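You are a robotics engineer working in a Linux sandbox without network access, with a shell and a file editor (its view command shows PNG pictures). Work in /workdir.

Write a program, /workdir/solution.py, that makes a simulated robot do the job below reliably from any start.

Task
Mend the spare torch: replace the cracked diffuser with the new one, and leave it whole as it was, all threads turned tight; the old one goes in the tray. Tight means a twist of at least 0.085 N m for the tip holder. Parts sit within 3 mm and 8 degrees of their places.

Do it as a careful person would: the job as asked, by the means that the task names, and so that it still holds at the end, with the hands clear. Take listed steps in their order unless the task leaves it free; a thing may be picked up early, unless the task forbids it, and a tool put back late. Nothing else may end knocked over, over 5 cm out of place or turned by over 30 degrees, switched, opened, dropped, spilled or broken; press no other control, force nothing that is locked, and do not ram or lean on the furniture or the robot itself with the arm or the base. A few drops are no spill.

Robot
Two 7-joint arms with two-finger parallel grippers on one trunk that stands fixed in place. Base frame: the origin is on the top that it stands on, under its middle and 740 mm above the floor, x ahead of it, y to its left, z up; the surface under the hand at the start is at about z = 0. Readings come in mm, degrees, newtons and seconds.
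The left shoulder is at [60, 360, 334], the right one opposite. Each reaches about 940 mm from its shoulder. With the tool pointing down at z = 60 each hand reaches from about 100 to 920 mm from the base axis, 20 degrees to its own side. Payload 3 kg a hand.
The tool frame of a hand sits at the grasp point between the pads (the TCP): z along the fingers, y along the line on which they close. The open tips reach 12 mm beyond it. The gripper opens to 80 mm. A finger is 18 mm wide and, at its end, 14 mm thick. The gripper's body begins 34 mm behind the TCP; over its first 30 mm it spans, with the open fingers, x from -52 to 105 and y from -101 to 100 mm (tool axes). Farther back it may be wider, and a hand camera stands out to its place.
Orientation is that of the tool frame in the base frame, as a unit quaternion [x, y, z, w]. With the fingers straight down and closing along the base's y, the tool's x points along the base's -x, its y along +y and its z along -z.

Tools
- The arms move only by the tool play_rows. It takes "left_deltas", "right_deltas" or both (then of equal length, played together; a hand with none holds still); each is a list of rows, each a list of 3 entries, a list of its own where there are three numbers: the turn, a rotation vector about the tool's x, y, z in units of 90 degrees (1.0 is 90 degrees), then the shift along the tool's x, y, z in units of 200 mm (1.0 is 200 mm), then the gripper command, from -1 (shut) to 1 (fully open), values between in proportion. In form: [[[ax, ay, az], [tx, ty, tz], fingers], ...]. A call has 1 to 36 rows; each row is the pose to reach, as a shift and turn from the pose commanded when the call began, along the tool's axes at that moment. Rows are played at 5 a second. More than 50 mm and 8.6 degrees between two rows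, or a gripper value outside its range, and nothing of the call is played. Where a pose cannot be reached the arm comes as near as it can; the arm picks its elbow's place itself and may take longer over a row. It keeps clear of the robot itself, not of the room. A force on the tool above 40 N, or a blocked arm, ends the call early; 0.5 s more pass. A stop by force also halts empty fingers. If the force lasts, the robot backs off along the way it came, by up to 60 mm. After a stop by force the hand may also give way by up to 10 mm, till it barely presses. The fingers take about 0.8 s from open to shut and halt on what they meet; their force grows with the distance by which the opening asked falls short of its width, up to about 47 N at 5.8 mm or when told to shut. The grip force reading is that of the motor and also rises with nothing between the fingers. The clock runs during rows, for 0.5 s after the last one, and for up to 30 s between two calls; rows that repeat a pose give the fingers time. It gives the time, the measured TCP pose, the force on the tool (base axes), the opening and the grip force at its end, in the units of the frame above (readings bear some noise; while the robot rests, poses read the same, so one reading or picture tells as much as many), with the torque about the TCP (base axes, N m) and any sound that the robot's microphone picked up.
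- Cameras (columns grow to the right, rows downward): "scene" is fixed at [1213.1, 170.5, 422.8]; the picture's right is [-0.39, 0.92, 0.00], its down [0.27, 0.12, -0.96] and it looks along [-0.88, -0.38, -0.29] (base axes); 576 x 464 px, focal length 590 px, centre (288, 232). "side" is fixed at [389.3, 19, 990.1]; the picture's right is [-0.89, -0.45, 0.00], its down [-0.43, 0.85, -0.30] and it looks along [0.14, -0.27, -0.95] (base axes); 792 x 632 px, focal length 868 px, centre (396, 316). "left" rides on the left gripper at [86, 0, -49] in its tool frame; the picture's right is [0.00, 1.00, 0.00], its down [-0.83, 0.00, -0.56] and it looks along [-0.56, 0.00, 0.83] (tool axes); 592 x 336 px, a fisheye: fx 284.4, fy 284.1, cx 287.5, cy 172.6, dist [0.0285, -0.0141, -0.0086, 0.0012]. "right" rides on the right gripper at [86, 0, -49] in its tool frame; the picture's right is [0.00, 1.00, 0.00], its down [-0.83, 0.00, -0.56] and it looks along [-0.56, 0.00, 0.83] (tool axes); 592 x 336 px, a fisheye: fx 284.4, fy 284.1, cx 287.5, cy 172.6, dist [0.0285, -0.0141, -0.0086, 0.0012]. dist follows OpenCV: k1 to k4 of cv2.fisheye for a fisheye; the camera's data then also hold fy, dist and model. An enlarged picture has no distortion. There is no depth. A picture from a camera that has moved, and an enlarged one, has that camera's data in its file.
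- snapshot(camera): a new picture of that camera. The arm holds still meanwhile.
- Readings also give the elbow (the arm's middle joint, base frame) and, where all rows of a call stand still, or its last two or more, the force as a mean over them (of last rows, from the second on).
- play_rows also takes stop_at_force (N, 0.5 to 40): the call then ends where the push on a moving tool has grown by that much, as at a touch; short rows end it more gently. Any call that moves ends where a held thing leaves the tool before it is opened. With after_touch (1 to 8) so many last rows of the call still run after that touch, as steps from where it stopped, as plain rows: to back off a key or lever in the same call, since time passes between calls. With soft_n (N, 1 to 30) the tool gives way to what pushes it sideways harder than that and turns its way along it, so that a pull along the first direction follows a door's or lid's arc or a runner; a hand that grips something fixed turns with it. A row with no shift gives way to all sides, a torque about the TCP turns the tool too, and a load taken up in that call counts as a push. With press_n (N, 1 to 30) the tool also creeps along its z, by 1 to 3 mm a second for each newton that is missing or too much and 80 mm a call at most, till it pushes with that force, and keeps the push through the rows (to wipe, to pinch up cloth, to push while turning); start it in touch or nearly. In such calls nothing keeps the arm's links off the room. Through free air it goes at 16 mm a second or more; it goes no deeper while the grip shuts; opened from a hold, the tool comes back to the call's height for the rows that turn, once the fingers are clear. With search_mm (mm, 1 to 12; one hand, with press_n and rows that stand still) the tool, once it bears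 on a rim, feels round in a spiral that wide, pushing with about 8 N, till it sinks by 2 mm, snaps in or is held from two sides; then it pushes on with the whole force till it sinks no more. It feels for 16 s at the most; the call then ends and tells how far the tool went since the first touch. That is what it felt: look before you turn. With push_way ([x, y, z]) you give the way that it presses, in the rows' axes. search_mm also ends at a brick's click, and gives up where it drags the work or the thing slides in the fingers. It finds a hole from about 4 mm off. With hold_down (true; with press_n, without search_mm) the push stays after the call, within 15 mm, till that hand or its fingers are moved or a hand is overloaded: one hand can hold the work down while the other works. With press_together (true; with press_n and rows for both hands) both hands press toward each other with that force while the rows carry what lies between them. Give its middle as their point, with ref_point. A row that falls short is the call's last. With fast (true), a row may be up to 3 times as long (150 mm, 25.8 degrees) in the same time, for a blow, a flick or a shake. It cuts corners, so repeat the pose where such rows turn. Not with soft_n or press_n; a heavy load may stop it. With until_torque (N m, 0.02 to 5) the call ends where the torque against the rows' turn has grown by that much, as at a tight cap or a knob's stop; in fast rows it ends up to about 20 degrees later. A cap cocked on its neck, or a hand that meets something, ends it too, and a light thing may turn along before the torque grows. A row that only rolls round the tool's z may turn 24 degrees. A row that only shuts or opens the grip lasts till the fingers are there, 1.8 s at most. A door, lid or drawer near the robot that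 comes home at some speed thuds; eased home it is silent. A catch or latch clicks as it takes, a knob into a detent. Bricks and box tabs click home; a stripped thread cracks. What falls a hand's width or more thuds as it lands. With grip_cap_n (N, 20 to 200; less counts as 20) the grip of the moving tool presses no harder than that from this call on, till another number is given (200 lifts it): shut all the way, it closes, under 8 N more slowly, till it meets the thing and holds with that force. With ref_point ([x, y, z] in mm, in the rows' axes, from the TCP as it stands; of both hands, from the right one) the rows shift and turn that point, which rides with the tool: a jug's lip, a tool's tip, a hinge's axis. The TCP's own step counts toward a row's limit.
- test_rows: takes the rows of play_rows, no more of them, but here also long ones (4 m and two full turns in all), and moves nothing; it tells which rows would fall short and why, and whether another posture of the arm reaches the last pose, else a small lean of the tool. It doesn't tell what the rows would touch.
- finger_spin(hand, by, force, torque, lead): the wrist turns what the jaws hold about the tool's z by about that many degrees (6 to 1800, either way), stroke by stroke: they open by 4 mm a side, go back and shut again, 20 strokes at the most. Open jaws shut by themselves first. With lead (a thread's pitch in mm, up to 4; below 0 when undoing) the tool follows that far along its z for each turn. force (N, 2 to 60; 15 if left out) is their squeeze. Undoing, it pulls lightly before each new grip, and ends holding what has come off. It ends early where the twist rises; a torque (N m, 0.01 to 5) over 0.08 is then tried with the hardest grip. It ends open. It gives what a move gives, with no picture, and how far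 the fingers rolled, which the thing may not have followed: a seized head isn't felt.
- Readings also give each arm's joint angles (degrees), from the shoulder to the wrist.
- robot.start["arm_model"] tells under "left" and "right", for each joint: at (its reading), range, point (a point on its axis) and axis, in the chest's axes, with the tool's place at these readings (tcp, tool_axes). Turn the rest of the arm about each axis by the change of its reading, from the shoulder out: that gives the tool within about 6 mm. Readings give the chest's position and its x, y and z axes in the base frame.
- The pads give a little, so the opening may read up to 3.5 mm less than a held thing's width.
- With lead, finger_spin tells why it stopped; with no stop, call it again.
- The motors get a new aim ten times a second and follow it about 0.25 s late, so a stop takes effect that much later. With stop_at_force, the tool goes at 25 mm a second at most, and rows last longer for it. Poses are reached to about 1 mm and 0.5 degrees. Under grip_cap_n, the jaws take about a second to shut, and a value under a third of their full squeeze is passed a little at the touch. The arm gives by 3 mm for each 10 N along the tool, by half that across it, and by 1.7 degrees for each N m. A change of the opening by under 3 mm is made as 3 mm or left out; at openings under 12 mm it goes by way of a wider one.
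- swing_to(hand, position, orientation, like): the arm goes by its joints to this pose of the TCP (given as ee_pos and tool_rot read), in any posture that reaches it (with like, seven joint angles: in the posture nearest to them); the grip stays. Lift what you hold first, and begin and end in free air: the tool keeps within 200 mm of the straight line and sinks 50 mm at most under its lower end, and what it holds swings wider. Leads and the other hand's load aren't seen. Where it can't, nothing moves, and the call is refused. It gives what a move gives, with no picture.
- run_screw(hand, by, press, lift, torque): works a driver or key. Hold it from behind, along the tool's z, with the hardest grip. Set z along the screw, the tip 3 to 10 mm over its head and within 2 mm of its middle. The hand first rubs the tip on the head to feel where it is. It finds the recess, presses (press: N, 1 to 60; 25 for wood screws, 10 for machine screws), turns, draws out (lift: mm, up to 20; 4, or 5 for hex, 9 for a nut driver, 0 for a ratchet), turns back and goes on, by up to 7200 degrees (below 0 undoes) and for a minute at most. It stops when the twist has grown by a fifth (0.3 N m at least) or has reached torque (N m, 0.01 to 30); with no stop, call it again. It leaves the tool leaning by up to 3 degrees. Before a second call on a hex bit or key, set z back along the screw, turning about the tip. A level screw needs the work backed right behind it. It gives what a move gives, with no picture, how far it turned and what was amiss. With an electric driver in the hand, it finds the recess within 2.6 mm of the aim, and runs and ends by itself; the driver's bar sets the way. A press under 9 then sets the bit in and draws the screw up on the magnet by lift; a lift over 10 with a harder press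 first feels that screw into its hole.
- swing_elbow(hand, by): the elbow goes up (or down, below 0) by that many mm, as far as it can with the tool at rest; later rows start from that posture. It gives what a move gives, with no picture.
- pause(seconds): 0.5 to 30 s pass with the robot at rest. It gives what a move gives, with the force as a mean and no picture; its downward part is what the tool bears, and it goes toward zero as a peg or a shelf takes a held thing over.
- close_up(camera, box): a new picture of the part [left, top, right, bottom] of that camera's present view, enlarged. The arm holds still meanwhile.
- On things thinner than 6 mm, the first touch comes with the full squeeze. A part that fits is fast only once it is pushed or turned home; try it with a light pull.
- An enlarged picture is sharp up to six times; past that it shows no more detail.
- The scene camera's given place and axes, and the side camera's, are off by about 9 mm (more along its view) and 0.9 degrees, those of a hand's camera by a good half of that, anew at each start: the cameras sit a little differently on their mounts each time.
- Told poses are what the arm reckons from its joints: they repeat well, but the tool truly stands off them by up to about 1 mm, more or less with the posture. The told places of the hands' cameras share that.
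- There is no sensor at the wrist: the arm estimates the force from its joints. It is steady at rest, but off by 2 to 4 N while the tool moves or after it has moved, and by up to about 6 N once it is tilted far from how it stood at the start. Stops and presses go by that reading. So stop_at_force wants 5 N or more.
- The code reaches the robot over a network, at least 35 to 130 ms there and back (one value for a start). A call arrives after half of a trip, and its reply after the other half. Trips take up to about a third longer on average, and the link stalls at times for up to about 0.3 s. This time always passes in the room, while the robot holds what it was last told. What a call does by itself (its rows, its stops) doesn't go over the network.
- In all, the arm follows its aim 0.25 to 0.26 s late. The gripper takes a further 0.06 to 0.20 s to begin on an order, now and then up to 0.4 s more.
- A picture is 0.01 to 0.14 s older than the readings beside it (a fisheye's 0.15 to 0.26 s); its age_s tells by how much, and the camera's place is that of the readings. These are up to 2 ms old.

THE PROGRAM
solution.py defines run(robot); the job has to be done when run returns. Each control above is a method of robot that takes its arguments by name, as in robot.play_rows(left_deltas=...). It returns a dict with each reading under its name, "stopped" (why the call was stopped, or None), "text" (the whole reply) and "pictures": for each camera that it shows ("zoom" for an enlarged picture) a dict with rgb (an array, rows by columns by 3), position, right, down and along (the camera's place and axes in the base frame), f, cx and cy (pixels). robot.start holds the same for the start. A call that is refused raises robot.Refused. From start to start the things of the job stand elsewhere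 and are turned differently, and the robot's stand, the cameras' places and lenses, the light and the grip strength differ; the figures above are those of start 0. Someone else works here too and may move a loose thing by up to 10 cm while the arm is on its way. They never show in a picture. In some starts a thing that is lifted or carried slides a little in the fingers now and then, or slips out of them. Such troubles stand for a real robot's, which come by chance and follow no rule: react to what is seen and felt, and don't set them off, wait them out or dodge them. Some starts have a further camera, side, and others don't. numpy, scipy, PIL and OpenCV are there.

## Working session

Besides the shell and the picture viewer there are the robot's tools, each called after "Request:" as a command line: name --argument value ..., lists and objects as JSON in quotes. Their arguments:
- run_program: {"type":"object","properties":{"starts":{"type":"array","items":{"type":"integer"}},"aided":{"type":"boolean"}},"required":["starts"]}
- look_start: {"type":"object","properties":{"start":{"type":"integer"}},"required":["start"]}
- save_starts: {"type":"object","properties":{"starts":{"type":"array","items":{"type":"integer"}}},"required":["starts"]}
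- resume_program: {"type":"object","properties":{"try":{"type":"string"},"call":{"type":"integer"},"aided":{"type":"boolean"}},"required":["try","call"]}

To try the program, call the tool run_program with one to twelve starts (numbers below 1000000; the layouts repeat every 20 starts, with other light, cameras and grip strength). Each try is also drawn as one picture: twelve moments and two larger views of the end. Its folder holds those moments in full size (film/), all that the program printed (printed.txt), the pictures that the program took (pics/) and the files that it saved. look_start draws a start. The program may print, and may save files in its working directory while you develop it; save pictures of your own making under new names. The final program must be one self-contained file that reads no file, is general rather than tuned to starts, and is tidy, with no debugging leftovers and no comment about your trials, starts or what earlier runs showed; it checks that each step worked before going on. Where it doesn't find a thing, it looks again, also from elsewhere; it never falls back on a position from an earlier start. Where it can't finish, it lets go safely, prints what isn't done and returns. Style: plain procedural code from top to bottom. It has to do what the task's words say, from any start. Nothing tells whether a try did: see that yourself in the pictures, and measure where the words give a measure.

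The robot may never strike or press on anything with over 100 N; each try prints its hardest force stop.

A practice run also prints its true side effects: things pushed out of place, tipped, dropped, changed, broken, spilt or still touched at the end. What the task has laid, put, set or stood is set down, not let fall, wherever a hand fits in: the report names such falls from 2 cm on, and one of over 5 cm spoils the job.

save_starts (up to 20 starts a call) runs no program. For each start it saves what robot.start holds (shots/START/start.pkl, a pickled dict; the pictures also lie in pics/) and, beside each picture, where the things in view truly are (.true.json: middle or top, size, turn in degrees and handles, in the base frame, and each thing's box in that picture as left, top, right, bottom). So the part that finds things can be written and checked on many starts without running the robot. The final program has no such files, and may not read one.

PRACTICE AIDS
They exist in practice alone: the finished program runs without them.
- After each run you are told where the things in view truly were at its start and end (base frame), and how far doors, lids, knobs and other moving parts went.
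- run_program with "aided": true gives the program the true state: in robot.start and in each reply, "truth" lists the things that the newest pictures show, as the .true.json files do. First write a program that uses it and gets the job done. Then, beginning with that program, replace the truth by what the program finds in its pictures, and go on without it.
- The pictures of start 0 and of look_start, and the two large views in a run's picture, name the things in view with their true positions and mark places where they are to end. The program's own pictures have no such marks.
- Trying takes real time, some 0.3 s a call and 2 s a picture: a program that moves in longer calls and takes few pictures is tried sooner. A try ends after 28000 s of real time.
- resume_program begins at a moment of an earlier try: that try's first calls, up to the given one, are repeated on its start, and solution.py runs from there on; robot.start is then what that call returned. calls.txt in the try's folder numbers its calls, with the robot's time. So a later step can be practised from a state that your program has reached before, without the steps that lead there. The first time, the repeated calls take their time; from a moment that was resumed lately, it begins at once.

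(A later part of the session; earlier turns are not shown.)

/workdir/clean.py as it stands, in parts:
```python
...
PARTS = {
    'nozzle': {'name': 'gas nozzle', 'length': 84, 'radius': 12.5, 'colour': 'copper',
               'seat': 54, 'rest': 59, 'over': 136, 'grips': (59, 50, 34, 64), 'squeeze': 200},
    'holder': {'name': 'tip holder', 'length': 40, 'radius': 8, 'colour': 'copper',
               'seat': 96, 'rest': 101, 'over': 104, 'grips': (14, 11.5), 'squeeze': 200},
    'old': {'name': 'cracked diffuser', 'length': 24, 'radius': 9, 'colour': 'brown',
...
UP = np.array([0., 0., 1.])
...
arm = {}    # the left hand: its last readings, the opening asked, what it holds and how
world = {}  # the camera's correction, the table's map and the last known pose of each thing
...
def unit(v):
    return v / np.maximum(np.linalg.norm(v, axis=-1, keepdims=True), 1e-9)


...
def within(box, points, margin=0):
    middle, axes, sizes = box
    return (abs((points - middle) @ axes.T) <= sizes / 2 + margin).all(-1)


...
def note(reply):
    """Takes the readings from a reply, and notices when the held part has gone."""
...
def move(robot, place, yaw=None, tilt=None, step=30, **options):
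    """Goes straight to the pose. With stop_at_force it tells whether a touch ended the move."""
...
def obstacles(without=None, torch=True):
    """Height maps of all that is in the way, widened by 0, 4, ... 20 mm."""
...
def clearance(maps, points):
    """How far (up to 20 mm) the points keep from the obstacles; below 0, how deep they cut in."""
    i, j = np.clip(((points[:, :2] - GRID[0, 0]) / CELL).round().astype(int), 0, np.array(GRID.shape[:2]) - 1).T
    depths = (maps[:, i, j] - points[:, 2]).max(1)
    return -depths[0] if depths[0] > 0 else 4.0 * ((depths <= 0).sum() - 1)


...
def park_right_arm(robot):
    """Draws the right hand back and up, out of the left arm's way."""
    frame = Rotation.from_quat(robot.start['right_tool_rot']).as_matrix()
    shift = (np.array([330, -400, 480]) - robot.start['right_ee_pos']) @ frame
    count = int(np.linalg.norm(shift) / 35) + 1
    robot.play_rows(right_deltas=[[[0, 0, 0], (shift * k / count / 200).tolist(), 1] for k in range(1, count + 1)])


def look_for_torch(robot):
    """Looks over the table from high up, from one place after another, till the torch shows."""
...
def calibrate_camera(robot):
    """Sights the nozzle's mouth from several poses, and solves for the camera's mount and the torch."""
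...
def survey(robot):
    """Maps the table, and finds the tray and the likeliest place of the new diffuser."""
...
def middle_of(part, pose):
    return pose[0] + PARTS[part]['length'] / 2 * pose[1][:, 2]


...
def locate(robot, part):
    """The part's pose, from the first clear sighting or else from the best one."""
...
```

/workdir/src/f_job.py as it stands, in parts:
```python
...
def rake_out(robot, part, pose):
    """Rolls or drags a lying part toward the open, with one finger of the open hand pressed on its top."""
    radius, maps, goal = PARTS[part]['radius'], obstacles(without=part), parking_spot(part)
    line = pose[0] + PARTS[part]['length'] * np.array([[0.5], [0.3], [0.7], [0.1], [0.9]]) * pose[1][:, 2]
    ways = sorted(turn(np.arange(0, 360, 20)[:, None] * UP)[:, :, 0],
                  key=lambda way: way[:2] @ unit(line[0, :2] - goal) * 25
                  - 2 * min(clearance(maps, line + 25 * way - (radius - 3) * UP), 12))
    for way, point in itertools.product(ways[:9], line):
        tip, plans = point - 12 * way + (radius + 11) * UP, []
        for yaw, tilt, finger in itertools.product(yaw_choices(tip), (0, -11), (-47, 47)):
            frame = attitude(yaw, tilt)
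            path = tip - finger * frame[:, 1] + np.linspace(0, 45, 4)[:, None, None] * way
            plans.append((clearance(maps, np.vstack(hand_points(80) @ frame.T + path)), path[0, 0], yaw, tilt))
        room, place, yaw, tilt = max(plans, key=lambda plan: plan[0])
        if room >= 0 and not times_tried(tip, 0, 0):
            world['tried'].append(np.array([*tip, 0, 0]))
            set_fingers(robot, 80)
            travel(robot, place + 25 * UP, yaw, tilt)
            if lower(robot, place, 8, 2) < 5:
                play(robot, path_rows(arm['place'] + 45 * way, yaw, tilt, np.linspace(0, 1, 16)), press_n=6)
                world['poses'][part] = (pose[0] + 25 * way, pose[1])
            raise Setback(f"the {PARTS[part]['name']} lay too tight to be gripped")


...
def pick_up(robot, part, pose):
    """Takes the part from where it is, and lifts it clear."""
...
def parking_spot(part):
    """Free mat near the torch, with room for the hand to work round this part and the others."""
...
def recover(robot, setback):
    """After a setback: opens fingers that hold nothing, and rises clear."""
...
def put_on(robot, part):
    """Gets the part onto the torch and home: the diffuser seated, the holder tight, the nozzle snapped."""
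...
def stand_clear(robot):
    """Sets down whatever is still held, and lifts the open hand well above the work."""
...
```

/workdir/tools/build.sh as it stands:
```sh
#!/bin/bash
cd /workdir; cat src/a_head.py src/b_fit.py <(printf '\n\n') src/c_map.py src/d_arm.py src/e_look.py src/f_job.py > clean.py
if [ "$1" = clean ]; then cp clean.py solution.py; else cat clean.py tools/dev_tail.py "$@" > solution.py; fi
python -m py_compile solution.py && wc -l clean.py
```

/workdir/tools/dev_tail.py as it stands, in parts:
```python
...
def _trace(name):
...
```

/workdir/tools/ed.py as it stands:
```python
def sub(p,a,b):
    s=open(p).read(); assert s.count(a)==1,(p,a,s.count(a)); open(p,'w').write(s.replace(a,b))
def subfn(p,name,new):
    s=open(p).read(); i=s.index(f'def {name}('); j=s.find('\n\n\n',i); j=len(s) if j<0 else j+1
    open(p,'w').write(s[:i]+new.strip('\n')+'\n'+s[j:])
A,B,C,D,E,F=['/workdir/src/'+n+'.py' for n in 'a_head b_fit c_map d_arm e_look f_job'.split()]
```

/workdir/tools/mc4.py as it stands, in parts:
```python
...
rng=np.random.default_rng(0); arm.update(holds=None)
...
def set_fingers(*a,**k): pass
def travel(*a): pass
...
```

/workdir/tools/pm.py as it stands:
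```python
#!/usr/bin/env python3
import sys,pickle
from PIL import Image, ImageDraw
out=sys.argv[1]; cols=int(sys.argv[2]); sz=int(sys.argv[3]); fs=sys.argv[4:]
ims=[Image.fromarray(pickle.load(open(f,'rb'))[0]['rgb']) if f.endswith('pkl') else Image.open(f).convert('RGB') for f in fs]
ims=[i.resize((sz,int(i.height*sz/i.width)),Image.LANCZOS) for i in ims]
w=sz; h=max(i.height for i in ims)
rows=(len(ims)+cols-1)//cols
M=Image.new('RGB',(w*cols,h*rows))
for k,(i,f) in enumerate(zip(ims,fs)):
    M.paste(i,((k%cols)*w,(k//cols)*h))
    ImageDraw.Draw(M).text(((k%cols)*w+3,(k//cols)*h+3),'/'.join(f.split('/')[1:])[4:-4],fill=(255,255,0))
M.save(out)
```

View /tmp/a.png

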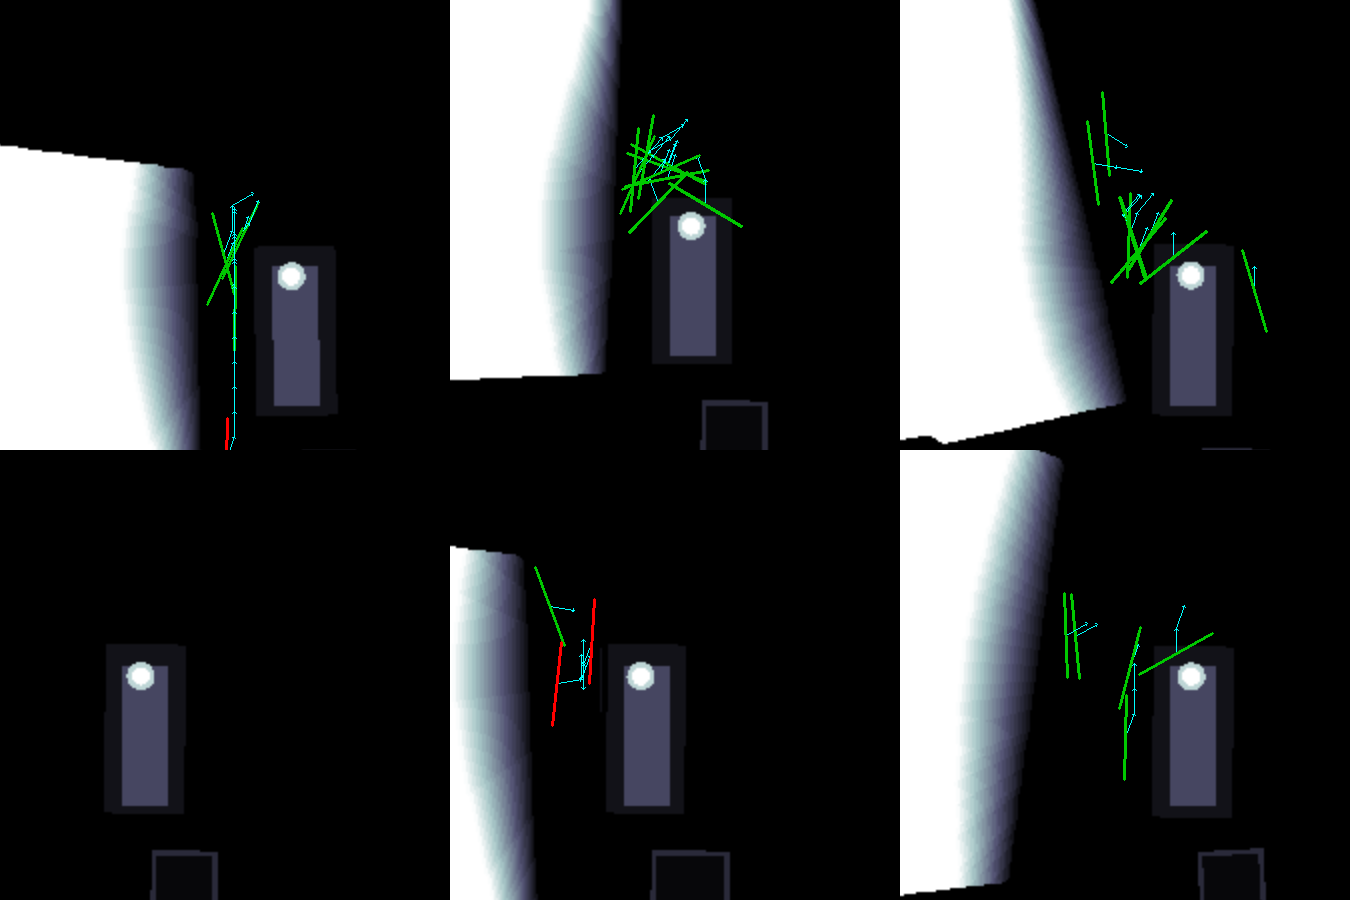

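```bash
cd /workdir; python - <<'E'
exec(open('tools/ed.py').read())
sub(F,"""    radius, maps, goal = PARTS[part]['radius'], obstacles(without=part), parking_spot(part)
""","""    radius, maps = PARTS[part]['radius'], obstacles(without=part)
    goal = parking_spot(part) + 120 * unit(world['torch'] - world['plate'][0])
""")
E
tools/build.sh; python tools/mc4.py
cat > tools/x_leaf.py <<'E'

# practice: let the nozzle go low beside the leaflet, then put it on again
_trace('rake_out')
def _run(robot):
    arm.update({'holds': None, 'grip': None, 'opening': 80.0, 'tilt asked': 0, 'snapped': False})
    world.update(mount=np.zeros(6), tray=None, poses=dict.fromkeys(('nozzle', 'holder', 'old', 'new')), blocked=[], tried=[])
    note(robot.start); rng=np.random.default_rng(int(robot.start['pictures']['left']['rgb'].sum())+_SEED)
    park_right_arm(robot); look_for_torch(robot); calibrate_camera(robot); survey(robot); locate(robot,'new')
    try:
        for k in range(_CYCLES):
            t0=_n['t']
            try:
                pick_up(robot,'nozzle',locate(robot,'nozzle'))
                H=obstacles()
                for _ in range(2000):
                    s=world['torch']+[rng.uniform(-110,70),rng.uniform(-150,-50)]
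                    if -22<clearance(H,np.array([[*s,0.]]))<-8 and not within(world['plate'],s,5): break
                travel(robot,np.array([*s,150.]),-90); arm['holds']=None; set_fingers(robot,40); move(robot,arm['place']+30*UP)
                world['poses']['nozzle']=(np.array([*s,0]),np.eye(3))
            except Setback as e: recover(robot,e)
            p=locate(robot,'nozzle'); print(f'cycle {k}: off at',middle_of('nozzle',p).round(),'axis',p[1][:,2].round(2),'torch',world['torch'].round())
            put_on(robot,'nozzle'); world['tried'].clear()
            print(f'cycle {k}: on, {_n["t"]-t0:.0f} s, truth',_n['truth'].get('gas nozzle',{}).get('centre'))
    except (Unfinished,Setback) as e: print('FAILED',e)
    stand_clear(robot)
_CYCLES,_SEED=2,0
E
tools/build.sh tools/x_leaf.py
```

```text
1161 clean.py
{'t': 0.6, 3: 6, 'regrasp': 19, 0: 119, 4: 3, 1: 16, 9: 1, 2: 5} 0.5s
1161 clean.py
```

Request:
run_program --starts '[30,9,5,15,11,8]' --aided true

```text
start 30: the program ran to its end; ended at 222 s after 102 calls; force stops 0; side effects: none; picture: runs/024_start30/film.png
truly, at the start (base frame, mm): diffuser middle [423.0, 55.0, 12.0], turned 114.0 degrees; tip holder middle [475.0, -40.0, 116.0], turned -180.0 degrees; gas nozzle middle [475.0, -40.0, 96.0], turned -180.0 degrees; scrap tray top [705.0, 10.0, 4.0], turned -180.0 degrees; leaflet middle [584.0, -229.0, 133.0], turned -179.0 degrees; tray middle [705.0, 10.0, 12.0], turned -180.0 degrees; wax tin middle [850.0, -130.0, 10.0], turned 180.0 degrees; ladybird middle [849.0, 56.0, 10.0], turned -100.0 degrees; mouse middle [852.0, -39.0, 11.0], turned -95.0 degrees
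truly, at the end (base frame, mm): diffuser middle [423.0, 55.0, 12.0], turned 114.0 degrees; tip holder middle [475.0, -40.0, 116.0], turned -180.0 degrees; gas nozzle middle [506.0, -92.0, 18.0], turned -43.0 degrees; cracked diffuser middle [475.0, -40.0, 84.0], turned -180.0 degrees; scrap tray top [705.0, 10.0, 4.0], turned -180.0 degrees; tray middle [705.0, 10.0, 12.0], turned -180.0 degrees; mouse middle [852.0, -39.0, 11.0], turned -95.0 degrees; ladybird middle [849.0, 56.0, 10.0], turned -100.0 degrees; wax tin middle [850.0, -130.0, 10.0], turned 180.0 degrees; leaflet middle [584.0, -229.0, 133.0], turned -179.0 degrees; turtle middle [941.0, -39.0, 10.0], turned -80.0 degrees; napkin ring middle [940.0, 61.0, 10.0], turned -180.0 degrees; candleholder middle [940.0, -130.0, 10.0], turned -170.0 degrees
Setback: the hand did not get where it was sent.
FAILED the hand did not get where it was sent
Setback: the hand did not get where it was sent.
Setback: the hand did not get where it was sent.
Setback: the hand did not get where it was sent.
Setback: the hand did not get where it was sent.

start 9: the program ran to its end; ended at 260 s after 141 calls; force stops 0; side effects: none; picture: runs/024_start9/film.png
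truly, at the start (base frame, mm): diffuser middle [474.0, 109.0, 12.0], turned -81.0 degrees; tip holder middle [475.0, -40.0, 116.0], turned -180.0 degrees; gas nozzle middle [475.0, -40.0, 96.0], turned -180.0 degrees; scrap tray top [705.0, 10.0, 4.0], turned -180.0 degrees; leaflet middle [418.0, -243.0, 133.0], turned -167.0 degrees; tray middle [705.0, 10.0, 12.0], turned -180.0 degrees
truly, at the end (base frame, mm): diffuser middle [474.0, 109.0, 12.0], turned -81.0 degrees; tip holder middle [475.0, -40.0, 116.0], turned -180.0 degrees; gas nozzle middle [504.0, -81.0, 25.0], turned 168.0 degrees; cracked diffuser middle [475.0, -40.0, 84.0], turned -180.0 degrees; scrap tray top [705.0, 10.0, 4.0], turned -180.0 degrees; tray middle [705.0, 10.0, 12.0], turned -180.0 degrees; mouse middle [852.0, -39.0, 11.0], turned -95.0 degrees; ladybird middle [849.0, 57.0, 10.0], turned -100.0 degrees; wax tin middle [850.0, -130.0, 10.0], turned -180.0 degrees; turtle middle [941.0, -39.0, 10.0], turned -80.0 degrees; napkin ring middle [940.0, 62.0, 10.0], turned -180.0 degrees; candleholder middle [940.0, -130.0, 10.0], turned -170.0 degrees; leaflet middle [419.0, -244.0, 133.0], turned -167.0 degrees
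cycle 0: off at [ 532. -104.   42.] axis [0. 0. 1.] torch [474. -40.]
cycle 0: on, 84 s, truth [475.0, -41.0, 96.0]
Setback: the hand did not get where it was sent.
FAILED the hand did not get where it was sent
Setback: the hand did not get where it was sent.
Setback: the hand did not get where it was sent.
Setback: the hand did not get where it was sent.

start 5: the program ran to its end; ended at 286 s after 150 calls; force stops 0; side effects: none; picture: runs/024_start5/film.png
truly, at the start (base frame, mm): diffuser middle [394.0, 12.0, 12.0], turned -121.0 degrees; tip holder middle [425.0, -90.0, 116.0], turned -180.0 degrees; gas nozzle middle [425.0, -90.0, 96.0], turned -180.0 degrees; scrap tray top [655.0, -40.0, 4.0], turned -180.0 degrees; leaflet middle [358.0, -260.0, 133.0], turned 177.0 degrees; tray middle [655.0, -40.0, 12.0], turned -180.0 degrees; ladybird middle [799.0, 7.0, 10.0], turned -100.0 degrees
truly, at the end (base frame, mm): diffuser middle [394.0, 12.0, 12.0], turned -121.0 degrees; tip holder middle [425.0, -90.0, 116.0], turned -180.0 degrees; gas nozzle middle [427.0, -180.0, 41.0], turned 166.0 degrees; cracked diffuser middle [425.0, -90.0, 84.0], turned -180.0 degrees; scrap tray top [655.0, -40.0, 4.0], turned -180.0 degrees; tray middle [655.0, -40.0, 12.0], turned -180.0 degrees; mouse middle [802.0, -89.0, 11.0], turned -95.0 degrees; wax tin middle [800.0, -180.0, 10.0], turned -180.0 degrees; ladybird middle [799.0, 7.0, 10.0], turned -100.0 degrees; turtle middle [891.0, -89.0, 10.0], turned -80.0 degrees; napkin ring middle [890.0, 12.0, 10.0], turned -180.0 degrees; candleholder middle [890.0, -180.0, 10.0], turned -170.0 degrees; leaflet middle [359.0, -269.0, 133.0], turned 176.0 degrees
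cycle 0: off at [ 483. -154.   42.] axis [0. 0. 1.] torch [425. -90.]
cycle 0: on, 80 s, truth [425.0, -91.0, 96.0]
Setback: the hand did not get where it was sent.
FAILED the hand did not get where it was sent
Setback: the hand did not get where it was sent.
Setback: the hand did not get where it was sent.
Setback: the hand did not get where it was sent.

start 15: the program ran to its end; ended at 1132 s after 440 calls; force stops 0; side effects: none; picture: runs/024_start15/film.png
truly, at the start (base frame, mm): diffuser middle [340.0, -126.0, 12.0], turned 117.0 degrees; tip holder middle [425.0, -140.0, 116.0], turned -180.0 degrees; gas nozzle middle [425.0, -140.0, 96.0], turned -180.0 degrees; scrap tray top [655.0, -90.0, 4.0], turned -180.0 degrees; leaflet middle [521.0, -346.0, 133.0], turned -178.0 degrees
truly, at the end (base frame, mm): diffuser middle [340.0, -126.0, 12.0], turned 117.0 degrees; tip holder middle [425.0, -140.0, 116.0], turned 180.0 degrees; gas nozzle middle [403.0, -267.0, 41.0], turned -12.0 degrees; cracked diffuser middle [425.0, -140.0, 84.0], turned 180.0 degrees; scrap tray top [655.0, -90.0, 4.0], turned -180.0 degrees; leaflet middle [521.0, -352.0, 133.0], turned -177.0 degrees; tray middle [655.0, -90.0, 12.0], turned -180.0 degrees
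cycle 0: off at [ 496. -192.   12.] axis [ 1.   -0.01  0.01] torch [ 425. -140.]
Setback: the gas nozzle lay too tight to be gripped.
Setback: the gas nozzle lay too tight to be gripped.
Setback: the gas nozzle lay too tight to be gripped.
Setback: the gas nozzle lay too tight to be gripped.
Setback: the gas nozzle lay too tight to be gripped.
Setback: the gas nozzle lay too tight to be gripped.
Setback: the gas nozzle lay too tight to be gripped.
Setback: the gas nozzle lay too tight to be gripped.
Setback: the gas nozzle lay too tight to be gripped.
Setback: the gas nozzle cannot be held upright over the torch with this grip.
Setback: the gas nozzle cannot be held upright over the torch with this grip.
cycle 0: on, 724 s, truth [425.0, -141.0, 96.0]
Setback: the hand did not get where it was sent.
Setback: the hand did not get where it was sent.
Setback: the hand met something on its way down.
Setback: the hand did not get where it was sent.
FAILED the hand did not get where it was sent
Setback: the hand did not get where it was sent.
Setback: the hand did not get where it was sent.
Setback: the hand did not get where it was sent.
Setback: the hand did not get where it was sent.
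Setback: the hand did not get where it was sent.

start 11: the program ran to its end; ended at 517 s after 177 calls; force stops 0; side effects: none; picture: runs/024_start11/film.png
truly, at the start (base frame, mm): diffuser middle [351.0, 44.0, 12.0], turned 172.0 degrees; tip holder middle [425.0, -40.0, 116.0], turned -180.0 degrees; gas nozzle middle [425.0, -40.0, 96.0], turned -180.0 degrees; scrap tray top [655.0, 10.0, 4.0], turned -180.0 degrees; leaflet middle [408.0, -290.0, 133.0], turned 172.0 degrees; wax tin middle [800.0, -130.0, 10.0], turned 180.0 degrees; tray middle [655.0, 10.0, 12.0], turned -180.0 degrees
truly, at the end (base frame, mm): diffuser middle [351.0, 44.0, 12.0], turned 172.0 degrees; tip holder middle [425.0, -40.0, 116.0], turned -180.0 degrees; gas nozzle middle [345.0, -201.0, 38.0], turned 174.0 degrees; cracked diffuser middle [425.0, -40.0, 84.0], turned -180.0 degrees; scrap tray top [655.0, 10.0, 4.0], turned -180.0 degrees; leaflet middle [405.0, -309.0, 133.0], turned 174.0 degrees; tray middle [655.0, 10.0, 12.0], turned -180.0 degrees
Setback: the hand did not get where it was sent.
Setback: the hand did not get where it was sent.
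FAILED the gas nozzle was not found

start 8: the program ran to its end; ended at 354 s after 173 calls; force stops 0; side effects: none; picture: runs/024_start8/film.png
truly, at the start (base frame, mm): diffuser middle [436.0, 35.0, 12.0], turned 149.0 degrees; tip holder middle [425.0, -40.0, 116.0], turned -180.0 degrees; gas nozzle middle [425.0, -40.0, 96.0], turned -180.0 degrees; scrap tray top [655.0, 10.0, 4.0], turned -180.0 degrees; leaflet middle [483.0, -330.0, 133.0], turned 168.0 degrees; tray middle [655.0, 10.0, 12.0], turned -180.0 degrees; wax tin middle [800.0, -130.0, 10.0], turned 180.0 degrees; ladybird middle [799.0, 56.0, 10.0], turned -100.0 degrees; mouse middle [802.0, -39.0, 11.0], turned -95.0 degrees; candleholder middle [890.0, -130.0, 10.0], turned -170.0 degrees
truly, at the end (base frame, mm): diffuser middle [436.0, 35.0, 12.0], turned 149.0 degrees; tip holder middle [425.0, -40.0, 116.0], turned -180.0 degrees; gas nozzle middle [425.0, -41.0, 97.0], turned -1.0 degrees; cracked diffuser middle [425.0, -40.0, 84.0], turned -180.0 degrees; scrap tray top [655.0, 10.0, 4.0], turned -180.0 degrees; leaflet middle [483.0, -331.0, 133.0], turned 168.0 degrees; tray middle [655.0, 10.0, 12.0], turned -180.0 degrees
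cycle 0: off at [ 559. -121.   12.] axis [ 0.57 -0.82  0.01] torch [425. -40.]
cycle 0: on, 207 s, truth [425.0, -40.0, 96.0]
cycle 1: off at [ 403. -116.   42.] axis [0. 0. 1.] torch [425. -40.]
cycle 1: on, 84 s, truth [425.0, -41.0, 97.0]
```

```bash
cd /workdir; for s in 30 9 5 15 11; do echo == $s; grep -n -m2 -B2 "blocked\|out of reach\|stopped in" runs/024_start$s/log.txt | cut -c1-420; done
```

```text
== 30
75-   fit027 nozzle (4.5, 3, 29.4, 0, 16, 0) -> [715.83 -30.81   6.64] ax [-8.26 55.82] spin 39.2 match 0.32 (4.0s)
76-   fit028 nozzle (9, 9, 12, 0, 0, 0) -> [727.29  30.55  -8.13] ax [0. 0.] spin 0.0 match 0.30 (2.4s)
77:  #76 play_rows t=189.6 p=[768.3, -26.3, 165.6] yaw=-26.3 z=[0.14 0.09] F=[0.1, -1.3, 0.3] Tz=0.15 o=42.7 g=0.0 q=[31, 72, -8, 28, 8, 80, 1]   ['left hand out of reach, approached as far as the arm can: row 5 (row 5: the arm is stretched; short by 16.0 mm and 6.0 degrees)']
--
79-  #78 play_rows t=192.3 p=[768.2, -26.5, 165.8] yaw=-26.3 z=[ 0.11 -0.03] F=[-0.1, -1.2, 0.7] Tz=0.15 o=42.7 g=0.1 q=[31, 72, -8, 28, 8, 80, 1]   
80-  #79 play_rows t=194.6 p=[766.8, -25.1, 201.2] yaw=-26.8 z=[ 0.33 -0.08] F=[-0.5, -0.5, 0.6] Tz=-0.02 o=42.7 g=0.0 q=[30, 70, -7, 27, 6, 84, 1]   
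81:  #80 play_rows t=195.5 p=[766.8, -25.1, 201.5] yaw=-26.8 z=[ 0.33 -0.08] F=[-0.5, -0.7, 0.8] Tz=-0.03 o=42.7 g=0.0 q=[30, 70, -7, 27, 6, 84, 1]   ['left hand out of reach, approached as far as the arm can: row 1 (row 1: the arm is stretched; short by 25.0 mm and 0.0 degrees)']
== 9
75-  #70 play_rows t=112.2 p=[474.6, -40.3, 200.2] yaw=-89.8 z=[0.16 0.  ] F=[0.1, -0.1, -1.5] Tz=0.18 o=24.8 g=37.8 q=[34, 14, 10, 121, -4, 45, -43]   
76-  #71 play_rows t=118.2 p=[474.7, -40.5, 148.5] yaw=-89.8 z=[0.16 0.  ] F=[1.9, -0.4, -1.3] Tz=0.34 o=24.8 g=38.0 q=[34, 20, 10, 122, -6, 39, -42] {'stop_at_force': 7}  
77:  #72 play_rows t=122.5 p=[474.6, -41.2, 118.2] yaw=-89.8 z=[-0.16  0.16] F=[1.0, -0.1, -0.7] Tz=0.37 o=24.8 g=37.9 q=[34, 24, 10, 121, -7, 36, -41] {'stop_at_force': 7} stopped in row 19 (left hand): the force on the tool changed by as much as was asked; the commanded pose now l 
--
134-   fit034 nozzle (18, 18, 0, 0, 0, 0) -> [661.5   21.26   0.  ] ax [0. 0.] spin 0.0 match 0.27 (1.2s)
135-   fit035 nozzle (0, 15, 15, 180, 0, 0) -> [625.95 -22.87  14.95] ax [28.23 49.78] spin 1.3 match 0.25 (8.1s)
136:  #120 play_rows t=234.9 p=[762.4, -37.1, 165.9] yaw=-90.4 z=[ 0.08 -0.08] F=[0.3, 1.1, -1.9] Tz=0.17 o=42.6 g=0.1 q=[28, 74, 7, 25, -7, 82, -60]   ['left hand out of reach, approached as far as the arm can: row 5 (row 5: the arm is stretched; short by 6.0 mm and 0.0 degrees)']
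== 5
74-  #70 play_rows t=110.3 p=[425.4, -90.0, 201.5] yaw=-90.2 z=[-0.   -0.16] F=[-0.6, 1.4, -0.8] Tz=0.16 o=24.8 g=37.9 q=[33, 15, 18, 120, -7, 46, -35]   
75-  #71 play_rows t=116.3 p=[424.8, -90.4, 150.2] yaw=-89.7 z=[0.4  0.08] F=[0.4, 0.7, -0.8] Tz=0.06 o=24.8 g=37.8 q=[37, 20, 14, 121, -8, 39, -33] {'stop_at_force': 7}  
76:  #72 play_rows t=120.7 p=[425.2, -90.3, 118.5] yaw=-90.2 z=[-0.32  0.16] F=[-0.4, 0.6, -3.4] Tz=0.0 o=24.4 g=38.3 q=[37, 24, 14, 121, -10, 36, -33] {'stop_at_force': 7} stopped in row 19 (left hand): the force on the tool changed by as much as was asked; the commanded pose now l 
--
142-   fit035 nozzle (18, 18, 0, 0, 0, 0) -> [612.39 -35.39   0.  ] ax [0. 0.] spin 0.0 match 0.28 (1.2s)
143-   fit036 nozzle (0, 15, 15, 180, 0, 0) -> [575.88 -73.63  12.61] ax [26.55 50.78] spin 1.9 match 0.20 (9.2s)
144:  #129 play_rows t=260.6 p=[726.6, -93.2, 165.0] yaw=-90.0 z=[-0.08 -0.24] F=[-1.7, 0.5, -0.1] Tz=0.03 o=43.6 g=0.1 q=[34, 70, 2, 31, -1, 79, -56]   ['left hand out of reach, approached as far as the arm can: row 6 (row 6: the arm is stretched; short by 19.0 mm and 0.0 degrees)']
== 15
78-  #72 play_rows t=167.7 p=[554.6, -192.3, 165.2] yaw=-90.1 z=[-0.08  0.08] F=[-1.2, -1.2, -0.3] Tz=0.01 o=79.6 g=0.1 q=[44, 45, 6, 76, -4, 59, -40]   
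79-  #73 play_rows t=169.6 p=[555.0, -192.3, 61.2] yaw=-90.0 z=[0.   0.16] F=[-0.4, -1.0, 0.3] Tz=0.03 o=79.6 g=0.1 q=[44, 55, 5, 75, -6, 51, -39]   
80:  #74 play_rows t=173.4 p=[554.7, -193.0, 36.3] yaw=-90.2 z=[-0.41  0.08] F=[0.1, -1.1, 0.5] Tz=0.03 o=79.6 g=0.6 q=[44, 58, 5, 73, -6, 49, -39] {'stop_at_force': 7} stopped in row 16 (left hand): the force on the tool changed by as much as was asked; the commanded pose now l 
--
98-  #87 play_rows t=217.5 p=[537.6, -194.8, 164.7] yaw=-89.8 z=[-0.16  0.49] F=[-1.8, -1.2, 0.4] Tz=-0.03 o=79.6 g=0.0 q=[44, 44, 8, 79, -7, 58, -37]   
99-  #88 play_rows t=219.5 p=[537.8, -194.7, 60.1] yaw=-90.2 z=[ 0.16 -0.16] F=[-0.1, -2.0, 1.1] Tz=-0.01 o=79.6 g=0.1 q=[44, 53, 8, 79, -8, 48, -37]   
100:  #89 play_rows t=223.3 p=[537.3, -194.5, 36.1] yaw=-90.3 z=[-0.16 -0.16] F=[-1.4, -1.8, 1.2] Tz=-0.04 o=79.6 g=0.1 q=[45, 56, 6, 78, -7, 47, -38] {'stop_at_force': 7} stopped in row 16 (left hand): the force on the tool changed by as much as was asked; the commanded pose now l 
== 11
95-   fit035 nozzle (9, 9, 12, 0, 0, 0) -> [ 340.4  -204.05  -10.62] ax [0. 0.] spin 0.0 match 0.29 (2.8s)
96-  #96 play_rows t=249.8 p=[338.9, -200.2, 255.5] yaw=-0.1 z=[-0.23 -0.34] F=[1.3, -1.7, 0.7] Tz=-0.06 o=42.5 g=0.1 q=[72, 18, -10, 107, 4, 56, 61]   
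97:  #97 play_rows t=252.4 p=[349.1, -258.9, 255.3] yaw=-60.2 z=[0. 0.] F=[1.1, 0.2, -0.3] Tz=-0.02 o=42.5 g=0.0 q=[67, 28, -2, 92, 1, 61, 4]   ['left hand out of reach, approached as far as the arm can: row 10 (row 10: the arm would meet the other arm; short by 4.0 mm and 4.0 degrees)']
98-> recover [] t=252.4 call=97
99-  #99 play_rows t=255.1 p=[349.1, -258.9, 255.5] yaw=-60.1 z=[0. 0.] F=[1.1, 0.2, -0.3] Tz=-0.01 o=42.5 g=0.0 q=[67, 28, -2, 92, 1, 61, 4]   
100:  #100 play_rows t=255.9 p=[349.1, -258.9, 255.5] yaw=-60.1 z=[0. 0.] F=[1.2, 0.2, -0.3] Tz=0.0 o=42.5 g=0.0 q=[67, 28, -2, 92, 1, 61, 4]   ['left hand out of reach, approached as far as the arm can: row 1 (row 1: the arm would meet the other arm; short by 6.0 mm and 0.0 degrees)']
```

View /workdir/runs/024_start30/film.png

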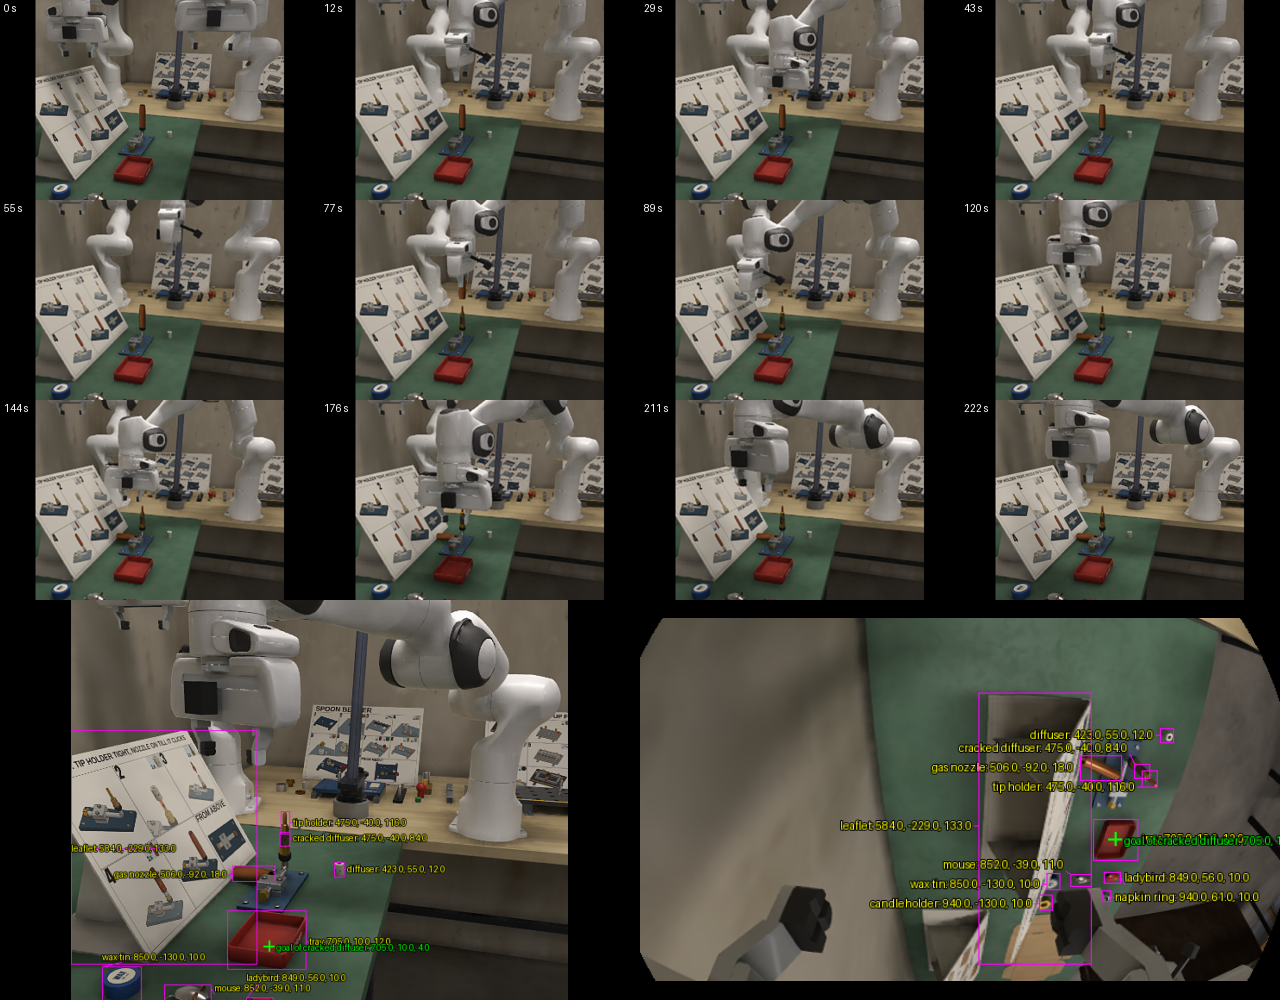

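```bash
cd /workdir; for s in 30 9; do echo == $s; grep -n "fit0\|wide0\|^> locate" runs/024_start$s/log.txt | tail -22 | cut -c1-150 | head -14; done; python tools/pm.py /tmp/b.png 4 330 $(ls runs/024_start30/f01[3-9]*.jpg runs/024_start30/f02[0-4]*.jpg)
```

```text
== 30
25:> locate ['new'] t=49.2 call=30
28:   fit010 new (18, 18, 0, 0, 0, 0) -> [423.5   55.64   0.  ] ax [0. 0.] spin 0.0 match 0.86 (0.8s)
30:> locate ['nozzle'] t=57.9 call=34
33:   fit011 nozzle (0, 0, 7.5, 0, 0, 0) -> [475.81 -39.27  54.47] ax [0. 0.] spin 0.0 match 0.95 (0.4s)
42:   fit012 nozzle (0, 1.5, 27, 0, 0, 0) -> [475.58 -38.99 163.88] ax [-0.27  0.12] spin 29.9 match 0.91 (1.4s)
48:> locate ['nozzle'] t=85.5 call=49
51:   fit013 nozzle (18, 18, 0, 0, 0, 0) -> [ 495.78 -122.15    0.  ] ax [0. 0.] spin 0.0 match 0.18 (1.4s)
52:   fit014 nozzle (0, 15, 15, 180, 0, 0) -> [ 503.93 -103.57   13.87] ax [-20.45 -53.5 ] spin 5.9 match 0.33 (9.2s)
56:   fit015 nozzle (4.5, 3, 29.4, 0, 16, 0) -> [512.17 -76.3   18.93] ax [-17.97 -54.  ] spin 8.6 match 0.51 (4.4s)
57:   fit016 nozzle (4.5, 3, 29.4, 0, 16, 0) -> [ 485.47 -155.48   10.34] ax [18.51 54.01] spin 8.0 match 0.44 (4.2s)
58:   fit017 nozzle (9, 9, 12, 0, 0, 0) -> [ 487.27 -116.71   -4.78] ax [0. 0.] spin 0.0 match 0.23 (2.5s)
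61:   wide018
64:   fit019 nozzle (18, 18, 0, 0, 0, 0) -> [495.86 -81.03   0.  ] ax [0. 0.] spin 0.0 match 0.30 (1.2s)
65:   fit020 nozzle (0, 15, 15, 180, 0, 0) -> [521.69 -57.68  13.11] ax [-50.24 -27.55] spin 28.6 match 0.43 (8.1s)
== 9
67:   fit017 nozzle (4.5, 0, 27, 0, 32, 0) -> [ 532.28 -103.24   28.65] ax [ 0.02 -0.1 ] spin 29.6 match 0.76 (2.0s)
73:   fit018 nozzle (0, 1.5, 27, 0, 0, 0) -> [473.98 -41.09 163.6 ] ax [-0.01 -0.15] spin 30.1 match 0.86 (1.3s)
79:   fit019 nozzle (0, 1.5, 27, 0, 0, 0) -> [474.09 -40.52  60.47] ax [ 0.34 -0.29] spin 30.1 match 0.76 (1.1s)
80:   fit020 nozzle (4.5, 0, 27, 0, 32, 0) -> [474.14 -39.52  60.  ] ax [ 0.31 -1.58] spin 30.1 match 0.85 (2.0s)
93:> locate ['nozzle'] t=136.0 call=83
96:   fit021 nozzle (0, 0, 7.5, 0, 0, 0) -> [474.42 -41.02  55.26] ax [0. 0.] spin 0.0 match 0.56 (0.5s)
97:   fit022 nozzle (3, 3, 13.5, 8, 8, 0) -> [474.04 -39.33  54.25] ax [ 0.42 -2.07] spin 0.0 match 0.94 (3.0s)
99:> locate ['nozzle'] t=138.2 call=87
101:   fit023 nozzle (0, 0, 7.5, 0, 0, 0) -> [474.5  -41.07  55.39] ax [0. 0.] spin 0.0 match 0.57 (0.4s)
102:   fit024 nozzle (3, 3, 13.5, 8, 8, 0) -> [474.15 -39.52  54.2 ] ax [ 0.42 -2.1 ] spin 0.0 match 0.93 (3.0s)
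111:   fit025 nozzle (0, 1.5, 27, 0, 0, 0) -> [474.28 -39.74 164.2 ] ax [ 0.59 -1.74] spin 30.1 match 0.84 (1.0s)
117:> locate ['nozzle'] t=168.0 call=101
120:   fit026 nozzle (18, 18, 0, 0, 0, 0) -> [ 506.8  -106.58    0.  ] ax [0. 0.] spin 0.0 match 0.18 (1.3s)
121:   fit027 nozzle (0, 15, 15, 180, 0, 0) -> [ 529.91 -135.93   12.47] ax [-25.13  51.49] spin 56.1 match 0.22 (8.7s)
```

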